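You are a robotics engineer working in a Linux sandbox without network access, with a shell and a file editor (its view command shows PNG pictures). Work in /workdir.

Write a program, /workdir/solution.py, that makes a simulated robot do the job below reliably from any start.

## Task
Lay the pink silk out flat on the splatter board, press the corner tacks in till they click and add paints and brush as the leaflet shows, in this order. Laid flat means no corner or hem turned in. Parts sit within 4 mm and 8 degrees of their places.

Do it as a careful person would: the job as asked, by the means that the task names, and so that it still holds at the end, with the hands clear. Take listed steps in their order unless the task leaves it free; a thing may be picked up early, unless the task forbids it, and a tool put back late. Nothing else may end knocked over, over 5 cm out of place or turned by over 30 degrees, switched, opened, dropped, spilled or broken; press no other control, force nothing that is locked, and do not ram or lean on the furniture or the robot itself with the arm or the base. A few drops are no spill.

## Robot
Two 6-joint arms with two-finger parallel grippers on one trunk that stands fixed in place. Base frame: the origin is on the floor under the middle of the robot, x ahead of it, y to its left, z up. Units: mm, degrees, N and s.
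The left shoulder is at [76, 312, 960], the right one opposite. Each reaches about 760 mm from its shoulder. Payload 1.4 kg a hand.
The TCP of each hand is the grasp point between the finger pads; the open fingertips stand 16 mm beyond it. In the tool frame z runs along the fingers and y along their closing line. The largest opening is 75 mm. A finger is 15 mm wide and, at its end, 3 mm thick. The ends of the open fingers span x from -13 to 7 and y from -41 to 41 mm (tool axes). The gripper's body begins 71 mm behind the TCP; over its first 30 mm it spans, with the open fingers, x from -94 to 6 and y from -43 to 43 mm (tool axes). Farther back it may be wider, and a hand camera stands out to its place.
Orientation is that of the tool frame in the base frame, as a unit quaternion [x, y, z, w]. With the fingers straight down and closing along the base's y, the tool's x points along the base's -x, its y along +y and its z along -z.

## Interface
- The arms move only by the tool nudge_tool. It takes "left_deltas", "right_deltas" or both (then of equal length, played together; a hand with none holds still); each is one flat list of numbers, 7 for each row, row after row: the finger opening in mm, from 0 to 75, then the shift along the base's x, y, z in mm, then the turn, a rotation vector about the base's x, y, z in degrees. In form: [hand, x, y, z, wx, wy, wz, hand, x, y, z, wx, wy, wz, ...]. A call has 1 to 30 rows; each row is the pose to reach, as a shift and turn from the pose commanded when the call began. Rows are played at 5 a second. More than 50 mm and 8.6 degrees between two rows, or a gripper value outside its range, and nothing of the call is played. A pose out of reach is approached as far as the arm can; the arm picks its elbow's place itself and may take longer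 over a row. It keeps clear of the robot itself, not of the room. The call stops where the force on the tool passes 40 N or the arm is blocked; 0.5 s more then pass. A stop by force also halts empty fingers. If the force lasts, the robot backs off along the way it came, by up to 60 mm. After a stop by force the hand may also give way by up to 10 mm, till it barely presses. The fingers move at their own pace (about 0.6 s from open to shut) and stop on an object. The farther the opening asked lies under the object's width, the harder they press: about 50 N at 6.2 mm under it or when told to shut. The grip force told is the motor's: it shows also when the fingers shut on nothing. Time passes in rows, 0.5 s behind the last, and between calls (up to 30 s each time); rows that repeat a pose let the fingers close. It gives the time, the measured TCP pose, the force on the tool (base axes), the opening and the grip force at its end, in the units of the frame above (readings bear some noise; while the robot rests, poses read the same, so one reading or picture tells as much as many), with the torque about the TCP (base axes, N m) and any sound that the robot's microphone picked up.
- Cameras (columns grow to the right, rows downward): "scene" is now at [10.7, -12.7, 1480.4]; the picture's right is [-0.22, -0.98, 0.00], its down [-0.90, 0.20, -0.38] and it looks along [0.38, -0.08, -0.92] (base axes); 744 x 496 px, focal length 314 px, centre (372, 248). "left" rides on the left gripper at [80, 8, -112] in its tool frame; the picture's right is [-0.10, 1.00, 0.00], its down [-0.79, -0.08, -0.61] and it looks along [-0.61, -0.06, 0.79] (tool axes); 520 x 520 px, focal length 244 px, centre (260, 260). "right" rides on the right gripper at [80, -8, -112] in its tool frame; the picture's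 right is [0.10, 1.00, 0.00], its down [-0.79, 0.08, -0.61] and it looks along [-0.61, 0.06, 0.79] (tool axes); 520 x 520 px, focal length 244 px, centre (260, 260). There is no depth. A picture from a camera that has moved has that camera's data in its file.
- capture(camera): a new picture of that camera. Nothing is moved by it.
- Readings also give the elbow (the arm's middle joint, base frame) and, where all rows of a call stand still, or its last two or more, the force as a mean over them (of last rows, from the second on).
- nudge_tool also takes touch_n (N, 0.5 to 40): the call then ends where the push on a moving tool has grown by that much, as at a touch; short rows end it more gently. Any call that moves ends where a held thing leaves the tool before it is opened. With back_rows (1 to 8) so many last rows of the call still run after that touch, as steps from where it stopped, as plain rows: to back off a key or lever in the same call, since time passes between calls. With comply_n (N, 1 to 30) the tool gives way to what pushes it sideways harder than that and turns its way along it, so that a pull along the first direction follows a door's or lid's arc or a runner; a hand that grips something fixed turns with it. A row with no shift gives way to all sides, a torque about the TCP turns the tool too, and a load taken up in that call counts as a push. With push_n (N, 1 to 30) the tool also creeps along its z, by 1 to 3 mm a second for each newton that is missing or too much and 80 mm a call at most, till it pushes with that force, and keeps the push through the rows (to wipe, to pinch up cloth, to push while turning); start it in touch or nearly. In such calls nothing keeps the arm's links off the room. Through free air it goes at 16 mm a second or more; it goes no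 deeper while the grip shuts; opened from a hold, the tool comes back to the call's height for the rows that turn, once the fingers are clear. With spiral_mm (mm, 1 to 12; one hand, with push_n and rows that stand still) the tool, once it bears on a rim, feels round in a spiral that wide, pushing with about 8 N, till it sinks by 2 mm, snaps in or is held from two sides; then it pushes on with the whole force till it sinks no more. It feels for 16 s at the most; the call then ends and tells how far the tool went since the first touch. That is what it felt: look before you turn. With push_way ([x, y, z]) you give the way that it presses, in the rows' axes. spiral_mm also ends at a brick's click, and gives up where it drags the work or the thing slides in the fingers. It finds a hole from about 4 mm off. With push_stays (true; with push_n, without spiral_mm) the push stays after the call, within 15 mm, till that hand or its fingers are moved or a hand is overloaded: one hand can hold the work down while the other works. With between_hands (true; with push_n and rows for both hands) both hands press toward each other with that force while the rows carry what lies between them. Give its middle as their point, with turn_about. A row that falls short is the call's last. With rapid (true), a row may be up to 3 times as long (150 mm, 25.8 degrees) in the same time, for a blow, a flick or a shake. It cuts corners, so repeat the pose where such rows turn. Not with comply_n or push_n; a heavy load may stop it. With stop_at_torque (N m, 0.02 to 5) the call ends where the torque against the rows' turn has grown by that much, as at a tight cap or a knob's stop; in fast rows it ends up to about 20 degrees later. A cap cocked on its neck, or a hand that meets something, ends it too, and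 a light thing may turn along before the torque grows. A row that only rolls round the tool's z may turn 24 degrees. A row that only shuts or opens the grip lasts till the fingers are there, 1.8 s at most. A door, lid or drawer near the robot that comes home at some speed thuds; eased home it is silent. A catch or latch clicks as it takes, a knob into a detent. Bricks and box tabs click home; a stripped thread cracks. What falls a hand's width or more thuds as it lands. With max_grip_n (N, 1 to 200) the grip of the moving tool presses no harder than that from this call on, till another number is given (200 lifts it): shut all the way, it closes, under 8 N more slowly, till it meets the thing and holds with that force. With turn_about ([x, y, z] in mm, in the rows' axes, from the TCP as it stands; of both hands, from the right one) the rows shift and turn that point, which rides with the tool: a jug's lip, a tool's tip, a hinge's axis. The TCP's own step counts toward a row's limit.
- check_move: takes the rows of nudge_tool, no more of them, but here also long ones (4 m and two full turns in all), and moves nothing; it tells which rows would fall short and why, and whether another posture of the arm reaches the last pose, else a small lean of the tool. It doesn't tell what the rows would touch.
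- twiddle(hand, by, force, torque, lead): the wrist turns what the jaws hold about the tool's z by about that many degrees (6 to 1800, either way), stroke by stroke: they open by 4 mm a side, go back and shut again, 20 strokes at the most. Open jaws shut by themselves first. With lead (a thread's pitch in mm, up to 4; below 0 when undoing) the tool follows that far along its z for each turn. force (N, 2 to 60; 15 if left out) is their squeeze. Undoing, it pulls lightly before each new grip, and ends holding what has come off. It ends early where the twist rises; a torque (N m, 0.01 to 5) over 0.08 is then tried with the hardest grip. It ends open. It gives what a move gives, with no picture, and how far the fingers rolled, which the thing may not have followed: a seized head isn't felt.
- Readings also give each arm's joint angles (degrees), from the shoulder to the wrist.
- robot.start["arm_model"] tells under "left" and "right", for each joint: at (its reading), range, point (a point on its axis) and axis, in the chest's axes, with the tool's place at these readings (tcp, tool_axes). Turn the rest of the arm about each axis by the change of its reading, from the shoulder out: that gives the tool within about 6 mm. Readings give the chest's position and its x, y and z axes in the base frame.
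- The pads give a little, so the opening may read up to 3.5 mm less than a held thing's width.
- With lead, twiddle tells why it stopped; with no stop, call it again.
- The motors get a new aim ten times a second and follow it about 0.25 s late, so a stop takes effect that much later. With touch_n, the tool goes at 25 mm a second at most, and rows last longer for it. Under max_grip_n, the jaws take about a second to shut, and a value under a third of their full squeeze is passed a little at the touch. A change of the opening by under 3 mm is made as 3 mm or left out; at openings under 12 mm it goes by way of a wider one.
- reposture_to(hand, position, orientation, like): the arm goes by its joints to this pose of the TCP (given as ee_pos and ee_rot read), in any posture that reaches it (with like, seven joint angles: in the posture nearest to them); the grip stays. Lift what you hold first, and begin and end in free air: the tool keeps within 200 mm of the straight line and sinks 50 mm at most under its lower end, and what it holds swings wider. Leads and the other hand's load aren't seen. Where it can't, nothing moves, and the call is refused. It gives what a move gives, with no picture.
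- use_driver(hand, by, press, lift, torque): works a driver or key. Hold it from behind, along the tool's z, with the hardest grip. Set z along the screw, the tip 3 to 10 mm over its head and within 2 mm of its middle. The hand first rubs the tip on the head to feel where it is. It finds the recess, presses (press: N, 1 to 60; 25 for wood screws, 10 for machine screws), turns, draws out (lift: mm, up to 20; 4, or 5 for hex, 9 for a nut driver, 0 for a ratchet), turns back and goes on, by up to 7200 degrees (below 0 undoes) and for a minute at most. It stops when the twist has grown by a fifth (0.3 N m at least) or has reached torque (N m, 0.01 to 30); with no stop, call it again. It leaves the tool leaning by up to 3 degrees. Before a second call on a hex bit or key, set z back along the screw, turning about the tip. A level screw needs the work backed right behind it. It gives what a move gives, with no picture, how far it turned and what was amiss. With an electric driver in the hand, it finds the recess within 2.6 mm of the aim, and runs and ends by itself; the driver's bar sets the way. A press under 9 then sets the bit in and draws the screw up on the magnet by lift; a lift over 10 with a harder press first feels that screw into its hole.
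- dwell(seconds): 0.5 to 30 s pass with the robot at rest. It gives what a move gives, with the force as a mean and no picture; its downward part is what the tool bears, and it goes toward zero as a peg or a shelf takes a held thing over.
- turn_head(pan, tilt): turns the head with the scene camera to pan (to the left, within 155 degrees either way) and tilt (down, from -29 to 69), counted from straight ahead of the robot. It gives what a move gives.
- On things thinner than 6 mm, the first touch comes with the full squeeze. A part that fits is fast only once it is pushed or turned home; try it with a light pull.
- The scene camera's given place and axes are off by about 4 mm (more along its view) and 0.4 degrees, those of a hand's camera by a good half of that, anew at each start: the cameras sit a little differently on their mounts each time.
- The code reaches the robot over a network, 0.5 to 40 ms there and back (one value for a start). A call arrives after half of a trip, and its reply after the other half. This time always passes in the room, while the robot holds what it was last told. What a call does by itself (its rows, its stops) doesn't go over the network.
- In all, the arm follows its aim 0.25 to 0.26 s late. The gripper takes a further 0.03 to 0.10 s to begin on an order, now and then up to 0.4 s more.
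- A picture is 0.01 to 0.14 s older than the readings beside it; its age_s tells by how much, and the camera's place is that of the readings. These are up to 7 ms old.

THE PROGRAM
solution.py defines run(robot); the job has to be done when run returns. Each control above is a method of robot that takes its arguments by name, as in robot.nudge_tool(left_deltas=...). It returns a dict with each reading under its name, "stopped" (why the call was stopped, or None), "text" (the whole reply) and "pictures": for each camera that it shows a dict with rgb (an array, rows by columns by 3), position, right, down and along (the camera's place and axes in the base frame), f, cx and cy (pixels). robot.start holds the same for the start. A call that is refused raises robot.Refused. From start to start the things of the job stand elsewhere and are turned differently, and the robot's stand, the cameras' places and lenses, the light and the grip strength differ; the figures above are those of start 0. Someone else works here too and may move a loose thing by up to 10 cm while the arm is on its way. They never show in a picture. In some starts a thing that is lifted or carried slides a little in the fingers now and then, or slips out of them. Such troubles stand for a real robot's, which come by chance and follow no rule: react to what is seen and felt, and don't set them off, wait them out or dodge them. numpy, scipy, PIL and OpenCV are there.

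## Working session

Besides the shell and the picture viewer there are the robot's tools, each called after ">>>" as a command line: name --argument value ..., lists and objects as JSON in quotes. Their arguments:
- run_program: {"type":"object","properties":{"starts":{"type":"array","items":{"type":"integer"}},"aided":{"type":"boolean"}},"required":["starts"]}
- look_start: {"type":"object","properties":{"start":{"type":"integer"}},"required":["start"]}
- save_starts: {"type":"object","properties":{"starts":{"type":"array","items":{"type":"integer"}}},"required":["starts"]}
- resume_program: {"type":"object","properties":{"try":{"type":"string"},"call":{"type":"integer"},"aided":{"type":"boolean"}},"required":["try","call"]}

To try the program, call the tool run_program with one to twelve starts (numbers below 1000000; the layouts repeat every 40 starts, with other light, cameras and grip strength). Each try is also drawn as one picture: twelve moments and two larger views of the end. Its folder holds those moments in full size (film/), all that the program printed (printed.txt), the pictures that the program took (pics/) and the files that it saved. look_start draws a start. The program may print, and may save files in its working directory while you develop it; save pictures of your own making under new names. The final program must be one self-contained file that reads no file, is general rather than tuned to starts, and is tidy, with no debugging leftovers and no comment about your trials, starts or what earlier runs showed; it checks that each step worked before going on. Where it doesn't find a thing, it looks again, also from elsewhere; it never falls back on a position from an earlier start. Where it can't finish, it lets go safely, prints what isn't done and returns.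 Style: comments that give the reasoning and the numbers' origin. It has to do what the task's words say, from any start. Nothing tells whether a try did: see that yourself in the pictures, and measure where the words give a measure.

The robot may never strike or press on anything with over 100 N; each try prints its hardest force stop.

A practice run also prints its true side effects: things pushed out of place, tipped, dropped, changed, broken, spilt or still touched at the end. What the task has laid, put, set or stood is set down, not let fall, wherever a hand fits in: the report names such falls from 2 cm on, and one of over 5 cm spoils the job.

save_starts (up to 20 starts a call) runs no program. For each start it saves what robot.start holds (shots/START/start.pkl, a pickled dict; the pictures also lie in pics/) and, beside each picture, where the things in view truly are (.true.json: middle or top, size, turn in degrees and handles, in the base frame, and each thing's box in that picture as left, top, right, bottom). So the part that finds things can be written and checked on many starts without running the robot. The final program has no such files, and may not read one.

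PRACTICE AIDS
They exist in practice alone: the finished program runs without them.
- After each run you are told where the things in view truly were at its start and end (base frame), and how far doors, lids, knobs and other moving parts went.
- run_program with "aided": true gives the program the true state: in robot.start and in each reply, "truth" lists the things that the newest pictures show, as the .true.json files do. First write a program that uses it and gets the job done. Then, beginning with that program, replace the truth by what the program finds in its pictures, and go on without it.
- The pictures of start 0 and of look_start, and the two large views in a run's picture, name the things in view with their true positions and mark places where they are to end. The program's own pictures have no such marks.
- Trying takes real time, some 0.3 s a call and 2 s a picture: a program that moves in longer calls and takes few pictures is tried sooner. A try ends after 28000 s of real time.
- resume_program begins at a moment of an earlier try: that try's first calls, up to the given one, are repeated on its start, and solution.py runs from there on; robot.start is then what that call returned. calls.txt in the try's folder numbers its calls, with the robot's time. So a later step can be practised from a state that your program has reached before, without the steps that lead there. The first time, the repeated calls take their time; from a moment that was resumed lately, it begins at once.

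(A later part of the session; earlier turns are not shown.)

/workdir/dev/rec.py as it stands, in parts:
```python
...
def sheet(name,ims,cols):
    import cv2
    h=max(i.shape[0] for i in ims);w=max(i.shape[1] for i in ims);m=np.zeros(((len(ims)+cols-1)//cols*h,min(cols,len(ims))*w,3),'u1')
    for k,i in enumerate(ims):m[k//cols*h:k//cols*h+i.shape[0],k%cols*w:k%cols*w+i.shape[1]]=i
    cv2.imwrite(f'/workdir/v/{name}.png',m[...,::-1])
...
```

>>> run_program --starts '[624,625,626,627,628,629,630,631,632,633,634,635]'

```text
start 624: the program ran to its end; ended at 1034 s after 734 calls; force stops 0; side effects: none; picture: runs/055_start624/film.png
truly, at the start (base frame, mm): pink silk middle [413.0, -391.0, 757.0], its own corners [[439.0, -329.0, 740.0], [452.0, -458.0, 740.0], [343.0, -490.0, 740.0], [347.0, -278.0, 742.0]], 43% lying open; splatter board top [450.0, -90.0, 760.0], turned -90.0 degrees; red paint pot middle [490.0, 308.0, 760.0], turned -86.0 degrees; blue paint pot middle [512.0, 169.0, 760.0], turned -143.0 degrees; black paint pot middle [564.0, 418.0, 760.0], turned -119.0 degrees; yellow paint pot middle [626.0, 198.0, 760.0], turned -176.0 degrees; white splatter brush middle [437.0, 383.0, 754.0], turned -92.0 degrees; silk tack middle [309.0, 367.0, 759.0], turned -38.0 degrees; silk tack middle [438.0, 174.0, 759.0], turned 96.0 degrees; silk tack middle [321.0, 173.0, 759.0], turned -16.0 degrees; silk tack middle [266.0, 294.0, 756.0], turned 10.0 degrees; tack block middle [340.0, 255.0, 749.0], turned -90.0 degrees; brush rest middle [431.0, 384.0, 747.0], turned -92.0 degrees
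truly, at the end (base frame, mm): 
The splatter board is set up.

start 625: the program ran to its end; ended at 1188 s after 718 calls; force stops 0; side effects: none; picture: runs/055_start625/film.png
truly, at the start (base frame, mm): pink silk middle [463.0, -291.0, 757.0], its own corners [[489.0, -229.0, 740.0], [502.0, -359.0, 740.0], [393.0, -391.0, 740.0], [397.0, -178.0, 742.0]], 43% lying open; splatter board top [500.0, 10.0, 760.0], turned -90.0 degrees; red paint pot middle [663.0, 401.0, 760.0], turned -70.0 degrees; blue paint pot middle [404.0, 519.0, 760.0], turned -36.0 degrees; black paint pot middle [324.0, 490.0, 760.0], turned 162.0 degrees; yellow paint pot middle [643.0, 284.0, 760.0], turned 1.0 degrees; white splatter brush middle [459.0, 461.0, 754.0], turned -92.0 degrees; silk tack middle [566.0, 285.0, 756.0], turned 162.0 degrees; silk tack middle [373.0, 263.0, 757.0], turned -149.0 degrees; silk tack middle [364.0, 337.0, 764.0], turned 96.0 degrees; silk tack middle [508.0, 354.0, 759.0], turned -129.0 degrees; tack block middle [389.0, 368.0, 749.0], turned -84.0 degrees; brush rest middle [453.0, 462.0, 747.0], turned -92.0 degrees
truly, at the end (base frame, mm): pink silk middle [500.0, 11.0, 760.0], its own corners [[623.0, 135.0, 760.0], [624.0, -112.0, 760.0], [377.0, -113.0, 760.0], [377.0, 136.0, 760.0]], 100% lying open; splatter board top [500.0, 10.0, 760.0], turned -90.0 degrees; red paint pot middle [555.0, 207.0, 769.0], turned -76.0 degrees; blue paint pot middle [443.0, 513.0, 758.0], turned -97.0 degrees; black paint pot middle [324.0, 490.0, 760.0], turned 162.0 degrees; yellow paint pot middle [643.0, 284.0, 760.0], turned 1.0 degrees; white splatter brush middle [459.0, 461.0, 754.0], turned -92.0 degrees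; silk tack middle [631.0, -85.0, 768.0], turned 69.0 degrees; silk tack middle [369.0, 105.0, 768.0], turned -103.0 degrees; silk tack middle [631.0, 105.0, 768.0], turned 56.0 degrees; silk tack middle [369.0, -85.0, 768.0], turned 165.0 degrees; tack block middle [389.0, 368.0, 749.0], turned -83.0 degrees; brush rest middle [453.0, 462.0, 747.0], turned -92.0 degrees
Stopped, as no hand can take the blue pot to its place. Not done: blue pot, black pot, yellow pot, brush.

start 626: the program ran to its end; ended at 1475 s after 972 calls; force stops 0; side effects: none; picture: runs/055_start626/film.png
truly, at the start (base frame, mm): pink silk middle [313.0, -341.0, 757.0], its own corners [[339.0, -279.0, 740.0], [352.0, -408.0, 740.0], [243.0, -440.0, 740.0], [247.0, -228.0, 742.0]], 43% lying open; splatter board top [350.0, -40.0, 760.0], turned -90.0 degrees; red paint pot middle [189.0, 439.0, 760.0], turned 29.0 degrees; blue paint pot middle [319.0, 478.0, 760.0], turned -10.0 degrees; black paint pot middle [431.0, 237.0, 760.0], turned -10.0 degrees; yellow paint pot middle [396.0, 334.0, 760.0], turned -78.0 degrees; white splatter brush middle [355.0, 411.0, 754.0], turned -105.0 degrees; silk tack middle [364.0, 269.0, 759.0], turned 125.0 degrees; silk tack middle [549.0, 394.0, 759.0], turned 90.0 degrees; silk tack middle [207.0, 269.0, 764.0], turned 91.0 degrees; silk tack middle [502.0, 275.0, 759.0], turned 114.0 degrees; tack block middle [234.0, 298.0, 749.0], turned -89.0 degrees; brush rest middle [350.0, 414.0, 747.0], turned -105.0 degrees; splatter board leaflet middle [676.0, 86.0, 873.0], turned -101.0 degrees
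truly, at the end (base frame, mm): pink silk middle [351.0, -40.0, 760.0], its own corners [[474.0, 84.0, 760.0], [474.0, -164.0, 760.0], [227.0, -164.0, 760.0], [227.0, 84.0, 761.0]], 100% lying open; splatter board top [350.0, -40.0, 760.0], turned -90.0 degrees; red paint pot middle [405.0, 159.0, 769.0], turned 19.0 degrees; blue paint pot middle [346.0, 158.0, 769.0], turned -90.0 degrees; black paint pot middle [288.0, 158.0, 769.0], turned -85.0 degrees; yellow paint pot middle [231.0, 159.0, 769.0], turned -163.0 degrees; white splatter brush middle [468.0, 157.0, 841.0], turned -135.0 degrees; silk tack middle [481.0, 55.0, 768.0], turned 109.0 degrees; silk tack middle [481.0, -135.0, 768.0], turned 50.0 degrees; silk tack middle [219.0, 55.0, 768.0], turned 65.0 degrees; silk tack middle [219.0, -135.0, 768.0], turned 49.0 degrees; brush rest middle [350.0, 413.0, 747.0], turned -105.0 degrees; tack block middle [235.0, 298.0, 749.0], turned -89.0 degrees
The splatter board is set up.

start 627: the program ran to its end; ended at 720 s after 542 calls; force stops 0; side effects: none; picture: runs/055_start627/film.png
truly, at the start (base frame, mm): pink silk middle [363.0, -391.0, 757.0], its own corners [[389.0, -329.0, 740.0], [402.0, -458.0, 740.0], [293.0, -490.0, 740.0], [297.0, -278.0, 742.0]], 43% lying open; splatter board top [400.0, -90.0, 760.0], turned -90.0 degrees; red paint pot middle [254.0, 362.0, 760.0], turned -151.0 degrees; blue paint pot middle [466.0, 231.0, 760.0], turned 90.0 degrees; black paint pot middle [323.0, 424.0, 760.0], turned -172.0 degrees; yellow paint pot middle [495.0, 289.0, 760.0], turned 63.0 degrees; white splatter brush middle [384.0, 362.0, 754.0], turned -78.0 degrees; silk tack middle [482.0, 164.0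, 757.0], turned -12.0 degrees; silk tack middle [395.0, 260.0, 759.0], turned -90.0 degrees; silk tack middle [360.0, 153.0, 766.0], turned -142.0 degrees; silk tack middle [562.0, 264.0, 759.0], turned -66.0 degrees; tack block middle [290.0, 255.0, 749.0], turned -90.0 degrees; brush rest middle [378.0, 361.0, 747.0], turned -78.0 degrees
truly, at the end (base frame, mm): pink silk middle [400.0, -89.0, 760.0], its own corners [[522.0, 35.0, 760.0], [524.0, -213.0, 760.0], [277.0, -212.0, 760.0], [277.0, 35.0, 761.0]], 100% lying open; splatter board top [400.0, -90.0, 760.0], turned -90.0 degrees; red paint pot middle [455.0, 109.0, 769.0], turned 150.0 degrees; blue paint pot middle [397.0, 109.0, 769.0], turned 30.0 degrees; black paint pot middle [338.0, 109.0, 769.0], turned 118.0 degrees; yellow paint pot middle [280.0, 108.0, 769.0], turned 72.0 degrees; white splatter brush middle [518.0, 108.0, 841.0], turned -121.0 degrees; silk tack middle [269.0, 5.0, 768.0], turned -1.0 degrees; silk tack middle [531.0, 5.0, 768.0], turned -114.0 degrees; silk tack middle [531.0, -185.0, 768.0], turned 163.0 degrees; silk tack middle [269.0, -185.0, 768.0], turned -135.0 degrees; brush rest middle [378.0, 361.0, 747.0], turned -78.0 degrees; tack block middle [290.0, 255.0, 749.0], turned -90.0 degrees
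The splatter board is set up.

start 628: the program ran to its end; ended at 896 s after 647 calls; force stops 0; side effects: none; picture: runs/055_start628/film.png
truly, at the start (base frame, mm): pink silk middle [413.0, -291.0, 757.0], its own corners [[439.0, -229.0, 740.0], [452.0, -359.0, 740.0], [343.0, -391.0, 740.0], [347.0, -178.0, 742.0]], 43% lying open; splatter board top [450.0, 10.0, 760.0], turned -90.0 degrees; red paint pot middle [346.0, 513.0, 760.0], turned -58.0 degrees; blue paint pot middle [413.0, 335.0, 760.0], turned -109.0 degrees; black paint pot middle [589.0, 315.0, 760.0], turned 87.0 degrees; yellow paint pot middle [488.0, 369.0, 760.0], turned -109.0 degrees; white splatter brush middle [496.0, 509.0, 754.0], turned -89.0 degrees; silk tack middle [708.0, 371.0, 759.0], turned -102.0 degrees; silk tack middle [250.0, 430.0, 757.0], turned 143.0 degrees; silk tack middle [523.0, 269.0, 759.0], turned -131.0 degrees; silk tack middle [392.0, 270.0, 759.0], turned 54.0 degrees; tack block middle [317.0, 385.0, 749.0], turned -92.0 degrees; brush rest middle [490.0, 510.0, 747.0], turned -89.0 degrees
truly, at the end (base frame, mm): pink silk middle [452.0, 10.0, 760.0], its own corners [[576.0, 134.0, 760.0], [575.0, -115.0, 760.0], [328.0, -112.0, 760.0], [329.0, 135.0, 761.0]], 100% lying open; splatter board top [450.0, 10.0, 760.0], turned -90.0 degrees; red paint pot middle [505.0, 208.0, 769.0], turned -87.0 degrees; blue paint pot middle [447.0, 208.0, 769.0], turned -109.0 degrees; black paint pot middle [388.0, 208.0, 769.0], turned 92.0 degrees; yellow paint pot middle [330.0, 208.0, 769.0], turned -115.0 degrees; white splatter brush middle [567.0, 209.0, 841.0], turned -163.0 degrees; silk tack middle [581.0, -85.0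, 768.0], turned -117.0 degrees; silk tack middle [319.0, 105.0, 768.0], turned -166.0 degrees; silk tack middle [319.0, -85.0, 768.0], turned -150.0 degrees; silk tack middle [581.0, 105.0, 768.0], turned -32.0 degrees; tack block middle [318.0, 385.0, 749.0], turned -92.0 degrees; brush rest middle [490.0, 506.0, 747.0], turned -90.0 degrees
The splatter board is set up.

start 629: the program ran to its end; ended at 1034 s after 738 calls; force stops 0; side effects: none; picture: runs/055_start629/film.png
truly, at the start (base frame, mm): pink silk middle [313.0, -441.0, 757.0], its own corners [[339.0, -379.0, 740.0], [352.0, -509.0, 740.0], [243.0, -541.0, 740.0], [247.0, -328.0, 742.0]], 43% lying open; splatter board top [350.0, -140.0, 760.0], turned -90.0 degrees; red paint pot middle [521.0, 253.0, 760.0], turned -92.0 degrees; blue paint pot middle [418.0, 169.0, 760.0], turned -94.0 degrees; black paint pot middle [351.0, 365.0, 760.0], turned -178.0 degrees; yellow paint pot middle [490.0, 190.0, 760.0], turned 40.0 degrees; white splatter brush middle [388.0, 296.0, 754.0], turned -88.0 degrees; silk tack middle [216.0, 345.0, 759.0], turned 46.0 degrees; silk tack middle [356.0, 226.0, 759.0], turned -74.0 degrees; silk tack middle [350.0, 144.0, 759.0], turned -16.0 degrees; silk tack middle [242.0, 115.0, 757.0], turned 174.0 degrees; tack block middle [240.0, 205.0, 749.0], turned -90.0 degrees; brush rest middle [382.0, 296.0, 747.0], turned -88.0 degrees
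truly, at the end (base frame, mm): pink silk middle [350.0, -141.0, 760.0], its own corners [[473.0, -17.0, 760.0], [474.0, -265.0, 760.0], [226.0, -263.0, 760.0], [226.0, -16.0, 761.0]], 100% lying open; splatter board top [350.0, -140.0, 760.0], turned -90.0 degrees; red paint pot middle [405.0, 58.0, 769.0], turned -126.0 degrees; blue paint pot middle [347.0, 59.0, 769.0], turned -110.0 degrees; black paint pot middle [289.0, 58.0, 769.0], turned 142.0 degrees; yellow paint pot middle [231.0, 59.0, 769.0], turned 50.0 degrees; white splatter brush middle [468.0, 58.0, 841.0], turned -145.0 degrees; silk tack middle [219.0, -45.0, 768.0], turned 46.0 degrees; silk tack middle [219.0, -235.0, 768.0], turned -155.0 degrees; silk tack middle [481.0, -235.0, 768.0], turned -51.0 degrees; silk tack middle [481.0, -45.0, 768.0], turned 103.0 degrees; brush rest middle [382.0, 296.0, 747.0], turned -88.0 degrees; tack block middle [240.0, 205.0, 749.0], turned -90.0 degrees
The splatter board is set up.

start 630: the program ran to its end; ended at 957 s after 688 calls; force stops 0; side effects: none; picture: runs/055_start630/film.png
truly, at the start (base frame, mm): pink silk middle [413.0, -491.0, 757.0], its own corners [[439.0, -429.0, 740.0], [452.0, -559.0, 740.0], [343.0, -591.0, 740.0], [347.0, -378.0, 742.0]], 43% lying open; splatter board top [450.0, -190.0, 760.0], turned -90.0 degrees; red paint pot middle [553.0, 71.0, 760.0], turned -64.0 degrees; blue paint pot middle [444.0, 323.0, 760.0], turned 169.0 degrees; black paint pot middle [288.0, 254.0, 760.0], turned 171.0 degrees; yellow paint pot middle [675.0, 237.0, 760.0], turned 50.0 degrees; white splatter brush middle [541.0, 259.0, 754.0], turned -101.0 degrees; silk tack middle [360.0, 70.0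, 756.0], turned -57.0 degrees; silk tack middle [257.0, 135.0, 759.0], turned 74.0 degrees; silk tack middle [458.0, 100.0, 759.0], turned -81.0 degrees; silk tack middle [608.0, 139.0, 759.0], turned 64.0 degrees; tack block middle [340.0, 155.0, 749.0], turned -90.0 degrees; brush rest middle [535.0, 261.0, 747.0], turned -101.0 degrees
truly, at the end (base frame, mm): pink silk middle [449.0, -190.0, 761.0], its own corners [[573.0, -67.0, 760.0], [572.0, -315.0, 760.0], [325.0, -313.0, 760.0], [327.0, -65.0, 762.0]], 100% lying open; splatter board top [450.0, -190.0, 760.0], turned -90.0 degrees; red paint pot middle [505.0, 8.0, 769.0], turned 6.0 degrees; blue paint pot middle [447.0, 8.0, 769.0], turned -142.0 degrees; black paint pot middle [389.0, 9.0, 769.0], turned -114.0 degrees; yellow paint pot middle [330.0, 8.0, 769.0], turned 20.0 degrees; white splatter brush middle [568.0, 7.0, 841.0], turned -123.0 degrees; silk tack middle [319.0, -95.0, 768.0], turned -39.0 degrees; silk tack middle [581.0, -95.0, 768.0], turned 4.0 degrees; silk tack middle [581.0, -285.0, 768.0], turned -121.0 degrees; silk tack middle [319.0, -285.0, 768.0], turned 20.0 degrees; tack block middle [340.0, 155.0, 749.0], turned -90.0 degrees
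The splatter board is set up.

start 631: the program ran to its end; ended at 740 s after 566 calls; force stops 0; side effects: none; picture: runs/055_start631/film.png
truly, at the start (base frame, mm): pink silk middle [363.0, -391.0, 757.0], its own corners [[389.0, -329.0, 740.0], [402.0, -459.0, 740.0], [293.0, -491.0, 740.0], [297.0, -278.0, 742.0]], 43% lying open; splatter board top [400.0, -90.0, 760.0], turned -90.0 degrees; red paint pot middle [525.0, 337.0, 760.0], turned 85.0 degrees; blue paint pot middle [607.0, 186.0, 760.0], turned -56.0 degrees; black paint pot middle [638.0, 260.0, 760.0], turned 99.0 degrees; yellow paint pot middle [499.0, 183.0, 760.0], turned 56.0 degrees; white splatter brush middle [388.0, 349.0, 754.0], turned -94.0 degrees; silk tack middle [406.0, 265.0, 759.0], turned 35.0 degrees; silk tack middle [246.0, 376.0, 759.0], turned -28.0 degrees; silk tack middle [216.0, 205.0, 759.0], turned 141.0 degrees; silk tack middle [425.0, 163.0, 757.0], turned -62.0 degrees; tack block middle [290.0, 255.0, 749.0], turned -90.0 degrees; brush rest middle [382.0, 350.0, 747.0], turned -94.0 degrees
truly, at the end (base frame, mm): pink silk middle [401.0, -89.0, 760.0], its own corners [[524.0, 35.0, 760.0], [525.0, -213.0, 760.0], [276.0, -213.0, 760.0], [278.0, 35.0, 761.0]], 100% lying open; splatter board top [400.0, -90.0, 760.0], turned -90.0 degrees; red paint pot middle [455.0, 108.0, 769.0], turned 91.0 degrees; blue paint pot middle [397.0, 108.0, 769.0], turned -42.0 degrees; black paint pot middle [338.0, 108.0, 769.0], turned 94.0 degrees; yellow paint pot middle [280.0, 108.0, 769.0], turned -14.0 degrees; white splatter brush middle [518.0, 108.0, 841.0], turned -120.0 degrees; silk tack middle [531.0, -185.0, 768.0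], turned -8.0 degrees; silk tack middle [531.0, 5.0, 768.0], turned -147.0 degrees; silk tack middle [269.0, 5.0, 768.0], turned 77.0 degrees; silk tack middle [269.0, -185.0, 768.0], turned -164.0 degrees; brush rest middle [382.0, 349.0, 747.0], turned -95.0 degrees; tack block middle [290.0, 255.0, 749.0], turned -90.0 degrees
The splatter board is set up.

start 632: the program ran to its end; ended at 806 s after 609 calls; force stops 0; side effects: none; picture: runs/055_start632/film.png
truly, at the start (base frame, mm): pink silk middle [413.0, -491.0, 757.0], its own corners [[439.0, -429.0, 740.0], [452.0, -559.0, 740.0], [343.0, -591.0, 740.0], [347.0, -378.0, 742.0]], 43% lying open; splatter board top [450.0, -190.0, 760.0], turned -90.0 degrees; red paint pot middle [708.0, 70.0, 760.0], turned -1.0 degrees; blue paint pot middle [588.0, 249.0, 760.0], turned -30.0 degrees; black paint pot middle [342.0, 313.0, 760.0], turned 40.0 degrees; yellow paint pot middle [545.0, 106.0, 760.0], turned -85.0 degrees; white splatter brush middle [462.0, 282.0, 754.0], turned -63.0 degrees; silk tack middle [263.0, 295.0, 759.0], turned -9.0 degrees; silk tack middle [419.0, 78.0, 759.0], turned 148.0 degrees; silk tack middle [457.0, 168.0, 759.0], turned -68.0 degrees; silk tack middle [303.0, 211.0, 756.0], turned 9.0 degrees; brush rest middle [456.0, 280.0, 747.0], turned -63.0 degrees; tack block middle [334.0, 144.0, 749.0], turned -89.0 degrees
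truly, at the end (base frame, mm): pink silk middle [448.0, -190.0, 761.0], its own corners [[572.0, -66.0, 760.0], [571.0, -314.0, 760.0], [324.0, -313.0, 760.0], [325.0, -65.0, 762.0]], 100% lying open; splatter board top [450.0, -190.0, 760.0], turned -90.0 degrees; red paint pot middle [506.0, 8.0, 769.0], turned 29.0 degrees; blue paint pot middle [446.0, 8.0, 769.0], turned -15.0 degrees; black paint pot middle [389.0, 8.0, 769.0], turned 59.0 degrees; yellow paint pot middle [331.0, 9.0, 769.0], turned -81.0 degrees; white splatter brush middle [568.0, 8.0, 841.0], turned -125.0 degrees; silk tack middle [581.0, -95.0, 768.0], turned -84.0 degrees; silk tack middle [319.0, -285.0, 768.0], turned -141.0 degrees; silk tack middle [581.0, -285.0, 768.0], turned -107.0 degrees; silk tack middle [319.0, -95.0, 768.0], turned -53.0 degrees; brush rest middle [457.0, 279.0, 747.0], turned -63.0 degrees
The splatter board is set up.

start 633: the program ran to its end; ended at 786 s after 579 calls; force stops 0; side effects: none; picture: runs/055_start633/film.png
truly, at the start (base frame, mm): pink silk middle [363.0, -391.0, 757.0], its own corners [[389.0, -329.0, 740.0], [402.0, -458.0, 740.0], [293.0, -490.0, 740.0], [297.0, -278.0, 742.0]], 43% lying open; splatter board top [400.0, -90.0, 760.0], turned -90.0 degrees; red paint pot middle [445.0, 275.0, 760.0], turned 114.0 degrees; blue paint pot middle [430.0, 203.0, 760.0], turned 61.0 degrees; black paint pot middle [335.0, 418.0, 760.0], turned -169.0 degrees; yellow paint pot middle [526.0, 306.0, 760.0], turned -96.0 degrees; white splatter brush middle [474.0, 384.0, 754.0], turned -95.0 degrees; silk tack middle [232.0, 358.0, 759.0], turned -2.0 degrees; silk tack middle [337.0, 164.0, 757.0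], turned 26.0 degrees; silk tack middle [490.0, 164.0, 757.0], turned -168.0 degrees; silk tack middle [209.0, 279.0, 759.0], turned -78.0 degrees; tack block middle [290.0, 255.0, 749.0], turned -90.0 degrees; brush rest middle [468.0, 385.0, 747.0], turned -95.0 degrees
truly, at the end (base frame, mm): pink silk middle [401.0, -90.0, 760.0], its own corners [[524.0, 33.0, 760.0], [524.0, -215.0, 760.0], [277.0, -213.0, 760.0], [277.0, 35.0, 761.0]], 100% lying open; splatter board top [400.0, -90.0, 760.0], turned -90.0 degrees; red paint pot middle [454.0, 109.0, 769.0], turned 63.0 degrees; blue paint pot middle [396.0, 109.0, 769.0], turned 56.0 degrees; black paint pot middle [338.0, 109.0, 769.0], turned -174.0 degrees; yellow paint pot middle [281.0, 109.0, 769.0], turned -71.0 degrees; white splatter brush middle [518.0, 108.0, 841.0], turned -140.0 degrees; silk tack middle [531.0, 5.0, 768.0], turned 51.0 degrees; silk tack middle [531.0, -185.0, 768.0], turned -16.0 degrees; silk tack middle [269.0, -185.0, 768.0], turned 96.0 degrees; silk tack middle [269.0, 5.0, 768.0], turned -154.0 degrees; tack block middle [290.0, 255.0, 749.0], turned -90.0 degrees; brush rest middle [468.0, 385.0, 747.0], turned -95.0 degrees
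The splatter board is set up.

start 634: the program ran to its end; ended at 581 s after 360 calls; force stops 0; side effects: none; picture: runs/055_start634/film.png
truly, at the start (base frame, mm): pink silk middle [363.0, -341.0, 757.0], its own corners [[389.0, -279.0, 740.0], [402.0, -409.0, 740.0], [293.0, -441.0, 740.0], [297.0, -228.0, 742.0]], 43% lying open; splatter board top [400.0, -40.0, 760.0], turned -90.0 degrees; red paint pot middle [465.0, 346.0, 760.0], turned -84.0 degrees; blue paint pot middle [453.0, 473.0, 760.0], turned -96.0 degrees; black paint pot middle [419.0, 276.0, 760.0], turned 1.0 degrees; yellow paint pot middle [513.0, 219.0, 760.0], turned -40.0 degrees; white splatter brush middle [363.0, 420.0, 754.0], turned -90.0 degrees; silk tack middle [443.0, 213.0, 757.0], turned -48.0 degrees; silk tack middle [539.0, 375.0, 759.0], turned 25.0 degrees; silk tack middle [317.0, 203.0, 766.0], turned 20.0 degrees; silk tack middle [227.0, 227.0, 759.0], turned -72.0 degrees; tack block middle [290.0, 305.0, 749.0], turned -90.0 degrees; brush rest middle [357.0, 421.0, 747.0], turned -90.0 degrees
truly, at the end (base frame, mm): pink silk middle [400.0, -41.0, 760.0], its own corners [[523.0, 83.0, 760.0], [524.0, -165.0, 760.0], [276.0, -164.0, 760.0], [276.0, 84.0, 761.0]], 100% lying open; splatter board top [400.0, -40.0, 760.0], turned -90.0 degrees; red paint pot middle [465.0, 346.0, 760.0], turned -84.0 degrees; blue paint pot middle [453.0, 473.0, 760.0], turned -96.0 degrees; black paint pot middle [419.0, 276.0, 760.0], turned 1.0 degrees; yellow paint pot middle [513.0, 219.0, 760.0], turned -40.0 degrees; white splatter brush middle [363.0, 420.0, 754.0], turned -90.0 degrees; silk tack middle [269.0, -135.0, 768.0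], turned -62.0 degrees; silk tack middle [567.0, 224.0, 737.0], turned 28.0 degrees; silk tack middle [531.0, -135.0, 768.0], turned -38.0 degrees; silk tack middle [531.0, 55.0, 768.0], turned -144.0 degrees; brush rest middle [357.0, 421.0, 747.0], turned -90.0 degrees; tack block middle [290.0, 305.0, 749.0], turned -90.0 degrees
Stopped, as the tack is stuck in the table. Not done: tack, red pot, blue pot, black pot, yellow pot, brush.

start 635: the program ran to its end; ended at 1680 s after 972 calls; force stops 0; side effects: none; picture: runs/055_start635/film.png
truly, at the start (base frame, mm): pink silk middle [313.0, -341.0, 757.0], its own corners [[339.0, -279.0, 740.0], [352.0, -409.0, 740.0], [243.0, -441.0, 740.0], [247.0, -228.0, 742.0]], 43% lying open; splatter board top [350.0, -40.0, 760.0], turned -90.0 degrees; red paint pot middle [375.0, 296.0, 760.0], turned 99.0 degrees; blue paint pot middle [524.0, 359.0, 760.0], turned -112.0 degrees; black paint pot middle [180.0, 433.0, 760.0], turned 143.0 degrees; yellow paint pot middle [461.0, 272.0, 760.0], turned -41.0 degrees; white splatter brush middle [432.0, 416.0, 754.0], turned -95.0 degrees; silk tack middle [332.0, 221.0, 759.0], turned -142.0 degrees; silk tack middle [335.0, 365.0, 759.0], turned 1.0 degrees; silk tack middle [184.0, 204.0, 758.0], turned -93.0 degrees; silk tack middle [258.0, 429.0, 759.0], turned -44.0 degrees; brush rest middle [426.0, 417.0, 747.0], turned -95.0 degrees; tack block middle [240.0, 305.0, 749.0], turned -90.0 degrees
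truly, at the end (base frame, mm): pink silk middle [350.0, -41.0, 760.0], its own corners [[473.0, 83.0, 760.0], [474.0, -165.0, 760.0], [226.0, -164.0, 760.0], [226.0, 84.0, 761.0]], 100% lying open; splatter board top [350.0, -40.0, 760.0], turned -90.0 degrees; red paint pot middle [405.0, 158.0, 769.0], turned 114.0 degrees; blue paint pot middle [347.0, 158.0, 769.0], turned -62.0 degrees; black paint pot middle [288.0, 158.0, 769.0], turned 108.0 degrees; yellow paint pot middle [231.0, 158.0, 769.0], turned -57.0 degrees; white splatter brush middle [469.0, 158.0, 841.0], turned -131.0 degrees; silk tack middle [481.0, -135.0, 768.0], turned 163.0 degrees; silk tack middle [219.0, -135.0, 768.0], turned -58.0 degrees; silk tack middle [219.0, 55.0, 768.0], turned 34.0 degrees; silk tack middle [481.0, 55.0, 768.0], turned -178.0 degrees; tack block middle [240.0, 305.0, 749.0], turned -90.0 degrees; brush rest middle [426.0, 417.0, 747.0], turned -95.0 degrees
The splatter board is set up.
```

```bash
cd /workdir; cat dev/ends.py; ls runs/055_start624 runs/055_start624/film; tail -5 runs/055_start624/calls.txt | cut -c1-200; cat runs/055_start624/printed.txt
```

```text
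"""ends.py glob: last survey views of each run -> v/a.png (silk), v/b.png (pots, brush)"""
import sys,glob,cv2,numpy as np
sys.path.insert(0,'/workdir/dev');import rec
A=[];B=[]
for d in sorted(glob.glob('/workdir/runs/'+sys.argv[1])):
    P=sorted(glob.glob(d+'/pics/*.png'),key=lambda f:int(f.split('/')[-1].split('_')[0]))
    s=[i for i,f in enumerate(P) if 'scene' in f][-2]
    for L,f,box in((A,P[s+int(sys.argv[2])],(20,380,70,450)),(B,P[s-1],(30,390,70,450))):
        im=cv2.imread(f)[box[0]:box[1],box[2]:box[3],::-1][::-1,::-1].copy();cv2.putText(im,d[-3:],(4,18),0,.6,(255,0,0),2);L.append(im)
rec.sheet('a',A,4);rec.sheet('b',B,4)
runs/055_start624:
calls.txt
film
film.png
pics
printed.txt
solution.py

runs/055_start624/film:
00_0s.png
01_39s.png
02_103s.png
03_152s.png
04_206s.png
05_328s.png
06_405s.png
07_561s.png
08_679s.png
09_815s.png
10_991s.png
11_1034s.png
730 1018.6 s capture
731 1020.6 s nudge_tool
732 1020.6 s capture
733 1034.0 s nudge_tool
734 1034.0 s capture
The splatter board is set up.
```

View /workdir/runs/055_start624/film.png

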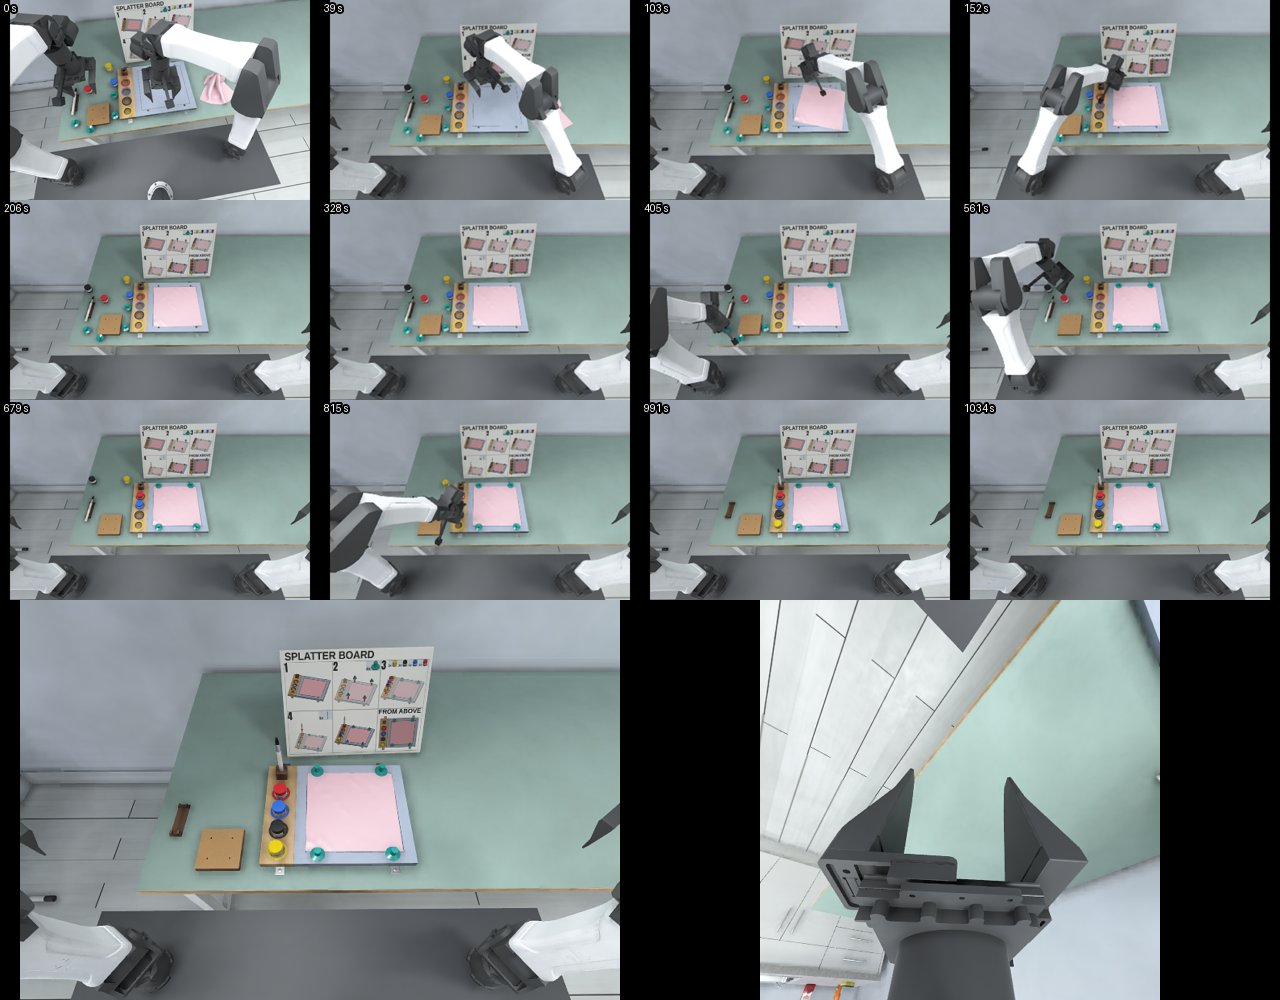

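```bash
cd /workdir; cat dev/scenes.py; ls runs/055_start625/pics/*scene.png | xargs -n1 basename | tr '\n' ' '; echo; ls runs/055_start625/film; ls runs/055_start634/pics/*scene.png | xargs -n1 basename | tr '\n' ' '
```

```text
"""scenes.py run: head picture at the start of each survey (and the last) -> v/b.png"""
import glob,cv2,rec,sys
def surveys(run):
    P=sorted(glob.glob(f'/workdir/runs/{run}/pics/*.png'),key=lambda f:int(f.split('/')[-1].split('_')[0]))
    k=''.join(f.split('_')[-1][0] for f in P)
    return [P[i] for i in range(4,len(P)) if k[i]=='s' and (k[i+1:i+5]=='llll' and k[i-1]=='s' or k[i+1:i+6] in('rrrrl','rrrll'))],k
if __name__=='__main__':
    ims=[]
    for run in sys.argv[1:]:
      for f in surveys(run)[0]:
        im=cv2.imread(f)[...,::-1][120:380,130:510].copy();cv2.putText(im,run[-3:]+' '+f.split('/')[-1][:4],(4,18),0,.6,(255,0,0),2);ims.append(im)
    rec.sheet('b',ims,4)
000_scene.png 005_scene.png 006_scene.png 041_scene.png 066_scene.png 082_scene.png 099_scene.png 115_scene.png 130_scene.png 144_scene.png 145_scene.png 158_scene.png 220_scene.png 250_scene.png 515_scene.png 541_scene.png 547_scene.png 573_scene.png 579_scene.png 606_scene.png 612_scene.png 638_scene.png 644_scene.png 670_scene.png 676_scene.png 702_scene.png 708_scene.png 733_scene.png 739_scene.png 764_scene.png 
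00_0s.png
01_61s.png
02_134s.png
03_210s.png
04_370s.png
05_523s.png
06_696s.png
07_831s.png
08_975s.png
09_1043s.png
10_1110s.png
11_1188s.png
000_scene.png 005_scene.png 006_scene.png 041_scene.png 067_scene.png 082_scene.png 099_scene.png 119_scene.png 136_scene.png 137_scene.png 150_scene.png 222_scene.png 251_scene.png 365_scene.png 391_scene.png 
```

View /workdir/runs/055_start625/film.png

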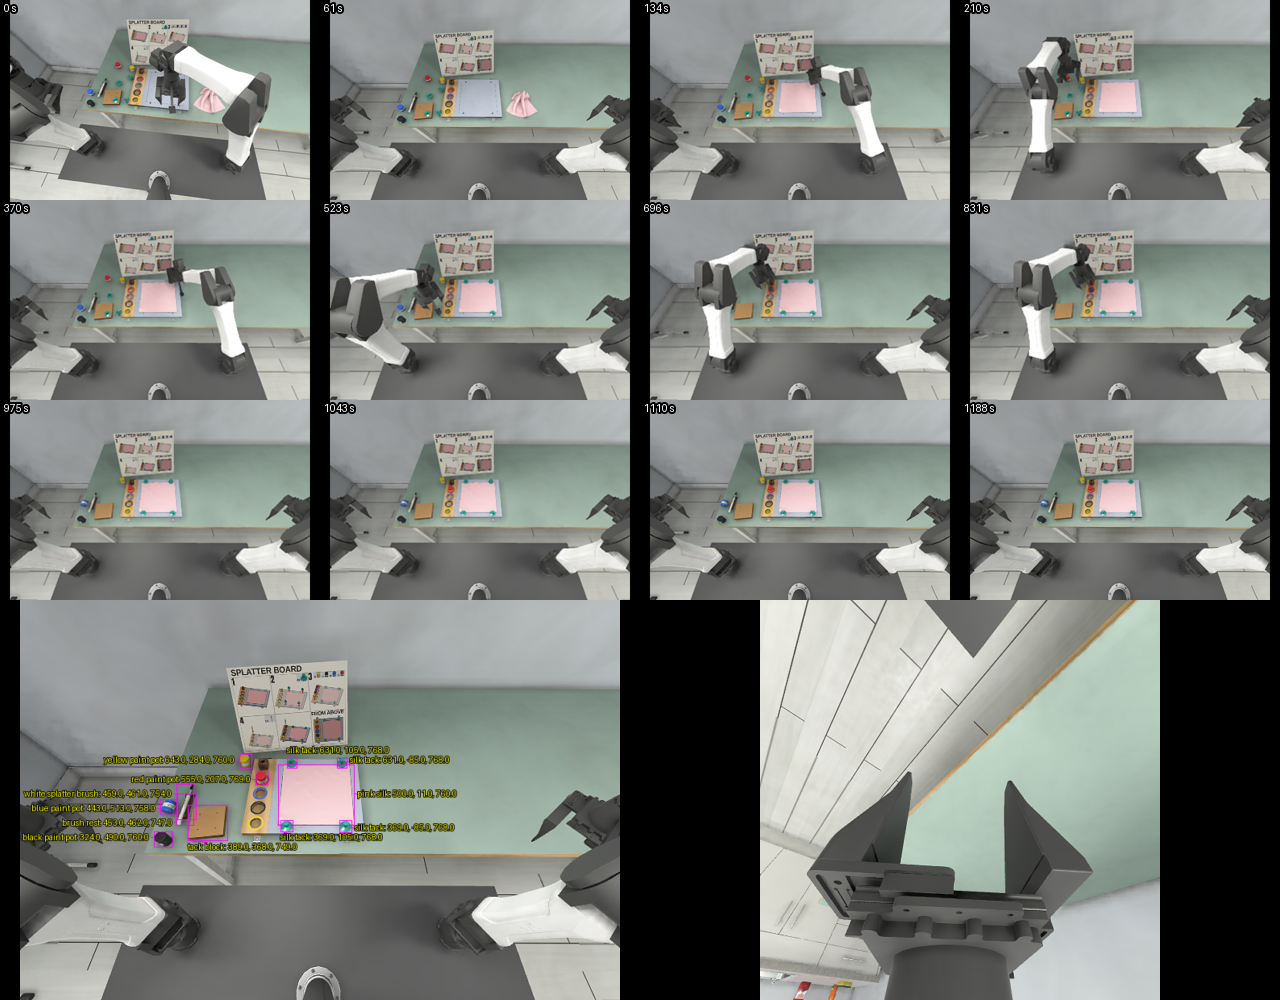

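```bash
cd /workdir; ls runs/055_start625/pics/*.png | xargs -n1 basename | awk -F_ '$1>=470 && $1<=548' | tr '\n' ' '; echo; sed -n '445,490p' runs/055_start625/calls.txt | tr '\n' ';'; cat > dev/raw.py <<'E'
"""raw.py run cols scale a-b|n ... : pictures of any run by file number -> v/a.png"""
import sys,glob,cv2,numpy as np
sys.path.insert(0,'/workdir/dev');import rec
run,cols,sc=sys.argv[1],int(sys.argv[2]),float(sys.argv[3]);P={int(f.split('/')[-1].split('_')[0]):f for f in glob.glob(f'/workdir/runs/{run}/pics/*.png')};ims=[]
for a in sys.argv[4:]:
    a=[int(x) for x in a.split('-')]
    for n in range(a[0],a[-1]+1):
        if n in P:
            im=cv2.imread(P[n])[...,::-1];im=im[100:420,60:380] if 'scene' in P[n] else im[::-1,::-1]
            im=cv2.resize(im,(int(520*sc),)*2,interpolation=cv2.INTER_AREA if sc<1 else cv2.INTER_CUBIC);cv2.putText(im,P[n].split('/')[-1][:-4],(3,14),0,.5,(255,0,0),1);ims.append(im)
rec.sheet('a',ims,cols)
E
python3 dev/raw.py 055_start625 4 0.8 490-516 541-546
```

```text
471_left.png 472_right.png 484_left.png 485_right.png 488_left.png 490_left.png 494_left.png 499_left.png 515_scene.png 517_right.png 519_right.png 521_right.png 523_right.png 526_left.png 528_left.png 530_left.png 532_left.png 534_left.png 536_left.png 539_left.png 541_scene.png 543_left.png 545_left.png 547_scene.png 
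445 632.3 s nudge_tool;446 632.3 s capture;447 633.9 s check_move;448 635.3 s nudge_tool;449 636.0 s nudge_tool;450 636.0 s capture;451 636.9 s nudge_tool;452 637.7 s nudge_tool;453 638.4 s nudge_tool;454 639.1 s nudge_tool;455 639.2 s capture;456 640.5 s nudge_tool;457 641.2 s nudge_tool;458 642.7 s nudge_tool;459 643.8 s nudge_tool;460 644.9 s nudge_tool;461 645.0 s check_move;462 645.5 s nudge_tool;463 648.9 s nudge_tool;464 649.8 s nudge_tool;465 650.7 s nudge_tool;466 651.7 s nudge_tool;467 652.8 s nudge_tool;468 653.7 s nudge_tool;469 657.7 s nudge_tool;470 657.7 s capture;471 664.6 s nudge_tool;472 664.6 s capture;473 667.0 s nudge_tool;474 667.0 s capture;475 669.2 s nudge_tool;476 669.3 s capture;477 671.2 s nudge_tool;478 671.3 s capture;479 675.8 s nudge_tool;480 680.7 s nudge_tool;481 680.7 s capture;482 682.9 s nudge_tool;483 683.0 s capture;484 685.2 s nudge_tool;485 685.2 s capture;486 687.2 s nudge_tool;487 687.2 s capture;488 689.3 s nudge_tool;489 689.3 s capture;490 691.8 s nudge_tool;
```

View /workdir/v/a.png

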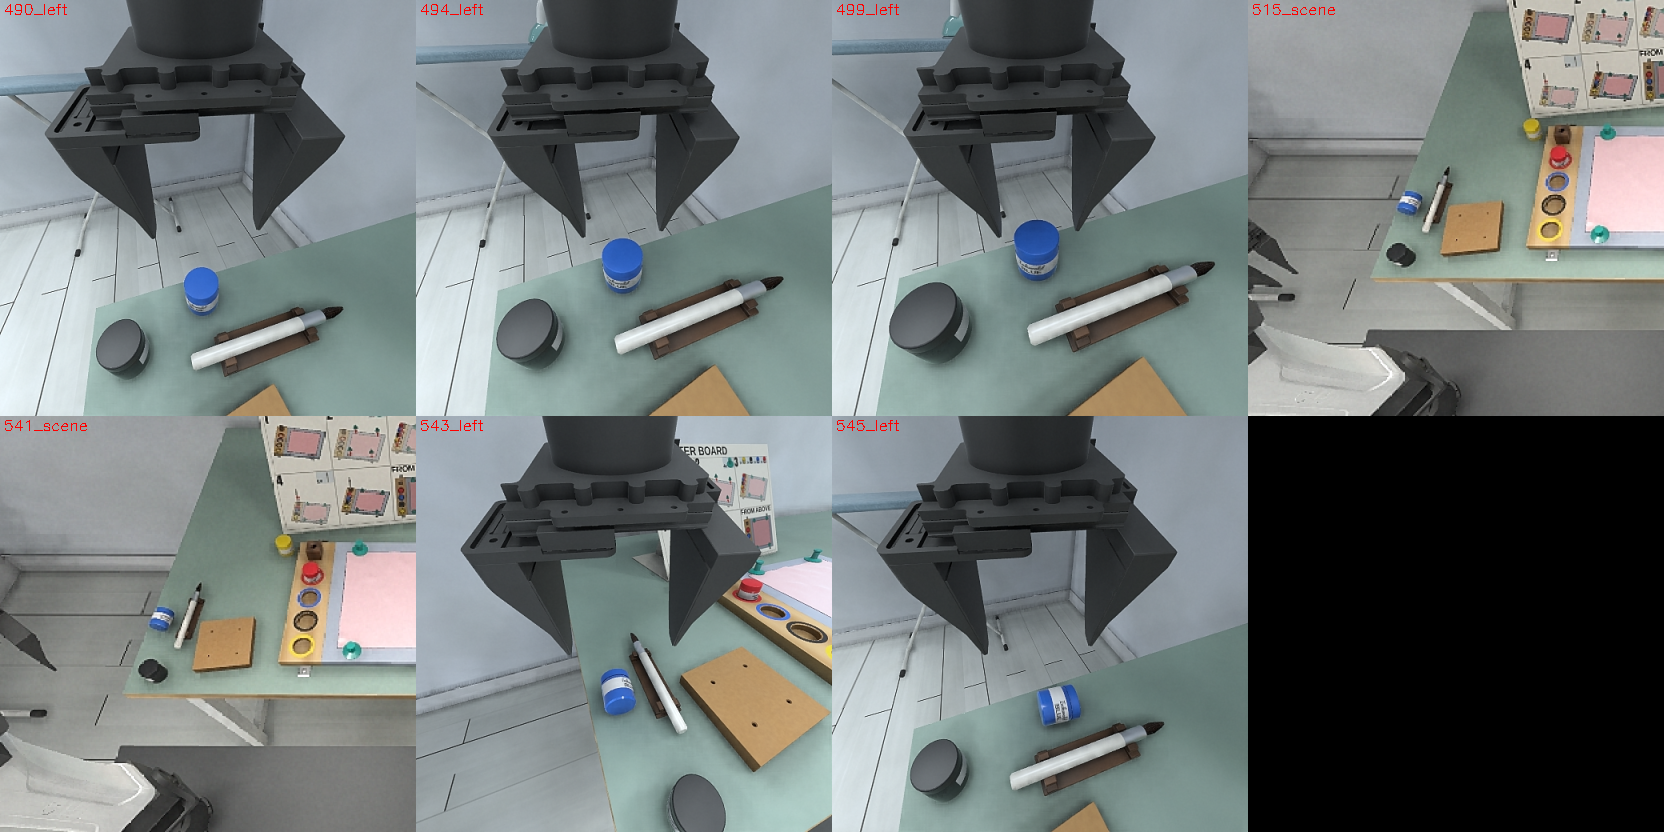

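```bash
cd /workdir; ls runs/055_start634/pics/*.png | xargs -n1 basename | awk -F_ '$1>=135' | sed 's/.png//;s/eft//;s/ight//;s/cene//' | tr '\n' ' '; echo; python3 - <<'E'
import cv2,glob,sys
sys.path.insert(0,'/workdir/dev');import rec
ims=[]
for n in (137,150,222,251,365,391):
    im=cv2.imread(f'/workdir/runs/055_start634/pics/{n}_scene.png')[...,::-1][130:370,150:510];im=cv2.resize(im,None,fx=1.5,fy=1.5,interpolation=cv2.INTER_CUBIC);cv2.putText(im,str(n),(3,14),0,.5,(255,0,0),1);ims.append(im)
rec.sheet('b',ims,3)
E
```

```text
136_s 137_s 139_l 141_l 143_l 146_l 148_l 150_s 153_l 155_l 162_r 167_r 178_l 179_r 180_l 183_r 184_l 204_r 205_l 209_l 211_l 214_l 222_s 225_r 227_r 229_r 231_r 235_l 237_l 239_l 241_l 243_l 247_r 249_r 251_s 253_l 255_l 259_l 264_l 277_r 278_l 279_r 282_l 283_r 300_l 301_r 305_l 307_l 314_r 320_r 329_l 330_r 331_l 334_r 335_l 351_r 352_l 355_l 357_l 365_s 367_r 369_r 371_r 373_r 376_l 378_l 380_l 383_l 385_l 387_l 389_l 391_s 393_l 395_l 
```

View /workdir/v/b.png

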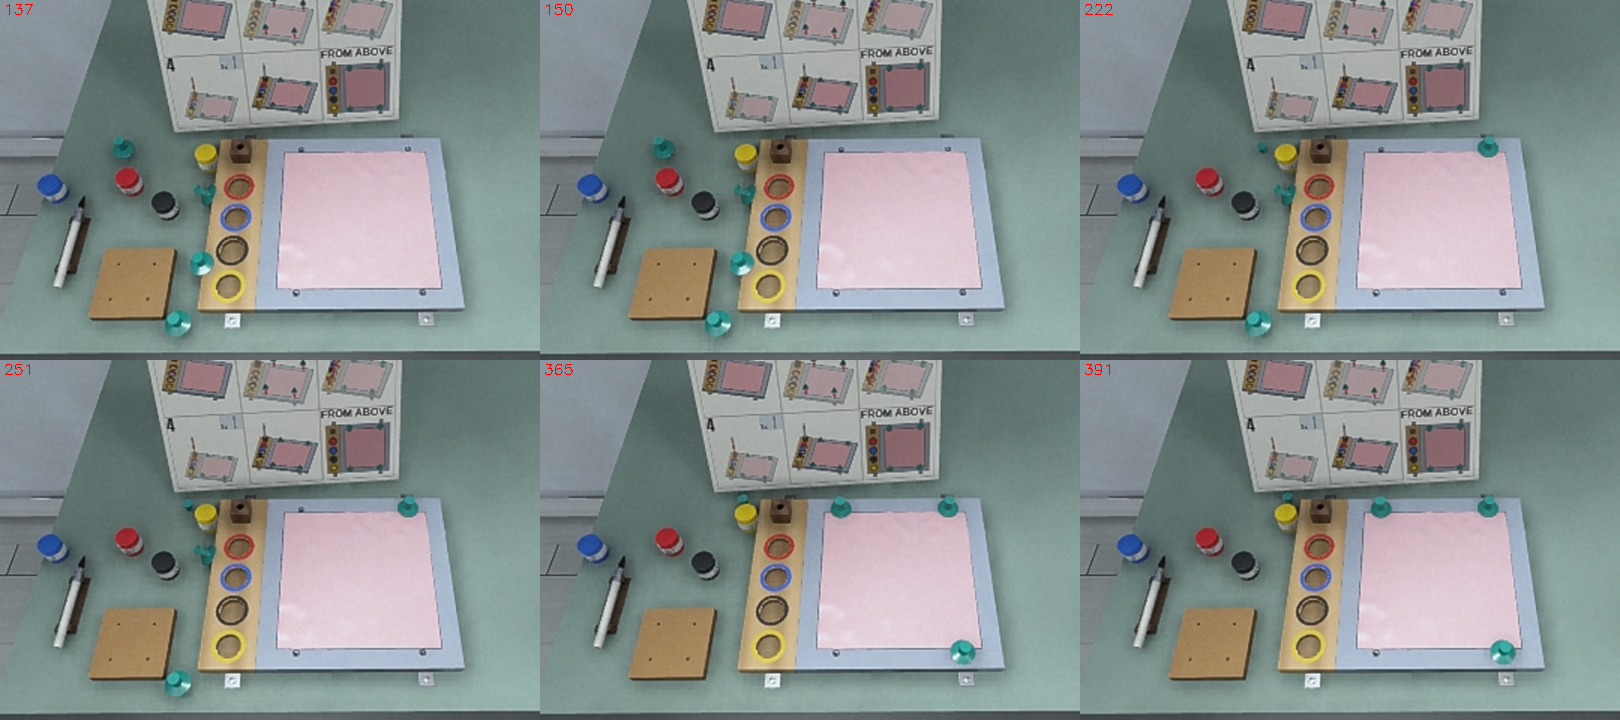

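```bash
cd /workdir; python3 dev/raw.py 055_start634 4 0.8 155 205-214 239 241 393 395; sed -n '180,215p' runs/055_start634/calls.txt | tr '\n' ';'
```

```text
180 294.4 s capture;181 297.2 s check_move;182 299.5 s nudge_tool;183 299.6 s capture;184 300.7 s nudge_tool;185 301.6 s nudge_tool;186 302.6 s nudge_tool;187 303.7 s nudge_tool;188 304.6 s nudge_tool;189 308.2 s nudge_tool;190 308.2 s capture;191 312.3 s nudge_tool;192 315.8 s nudge_tool;193 315.9 s capture;194 318.1 s nudge_tool;195 318.1 s capture;196 320.3 s nudge_tool;197 320.3 s capture;198 322.5 s nudge_tool;199 322.5 s capture;200 328.4 s nudge_tool;201 331.3 s nudge_tool;202 331.3 s capture;203 333.9 s nudge_tool;204 333.9 s capture;205 336.1 s nudge_tool;206 336.2 s capture;207 338.4 s nudge_tool;208 338.4 s capture;209 340.4 s nudge_tool;210 340.5 s capture;211 344.3 s nudge_tool;212 347.9 s nudge_tool;213 347.9 s capture;214 352.1 s nudge_tool;215 352.2 s capture;29:- run 026 diagnosis: (a) check_move rows need UNWRAPPED rotvecs; (b) View.balance fooled by wood block in close views; (c) a moved tack can end SUNK 22 mm in the table (only head+neck show, creeps 0.2 mm/s); (d) guard near plate stricter than my m
```

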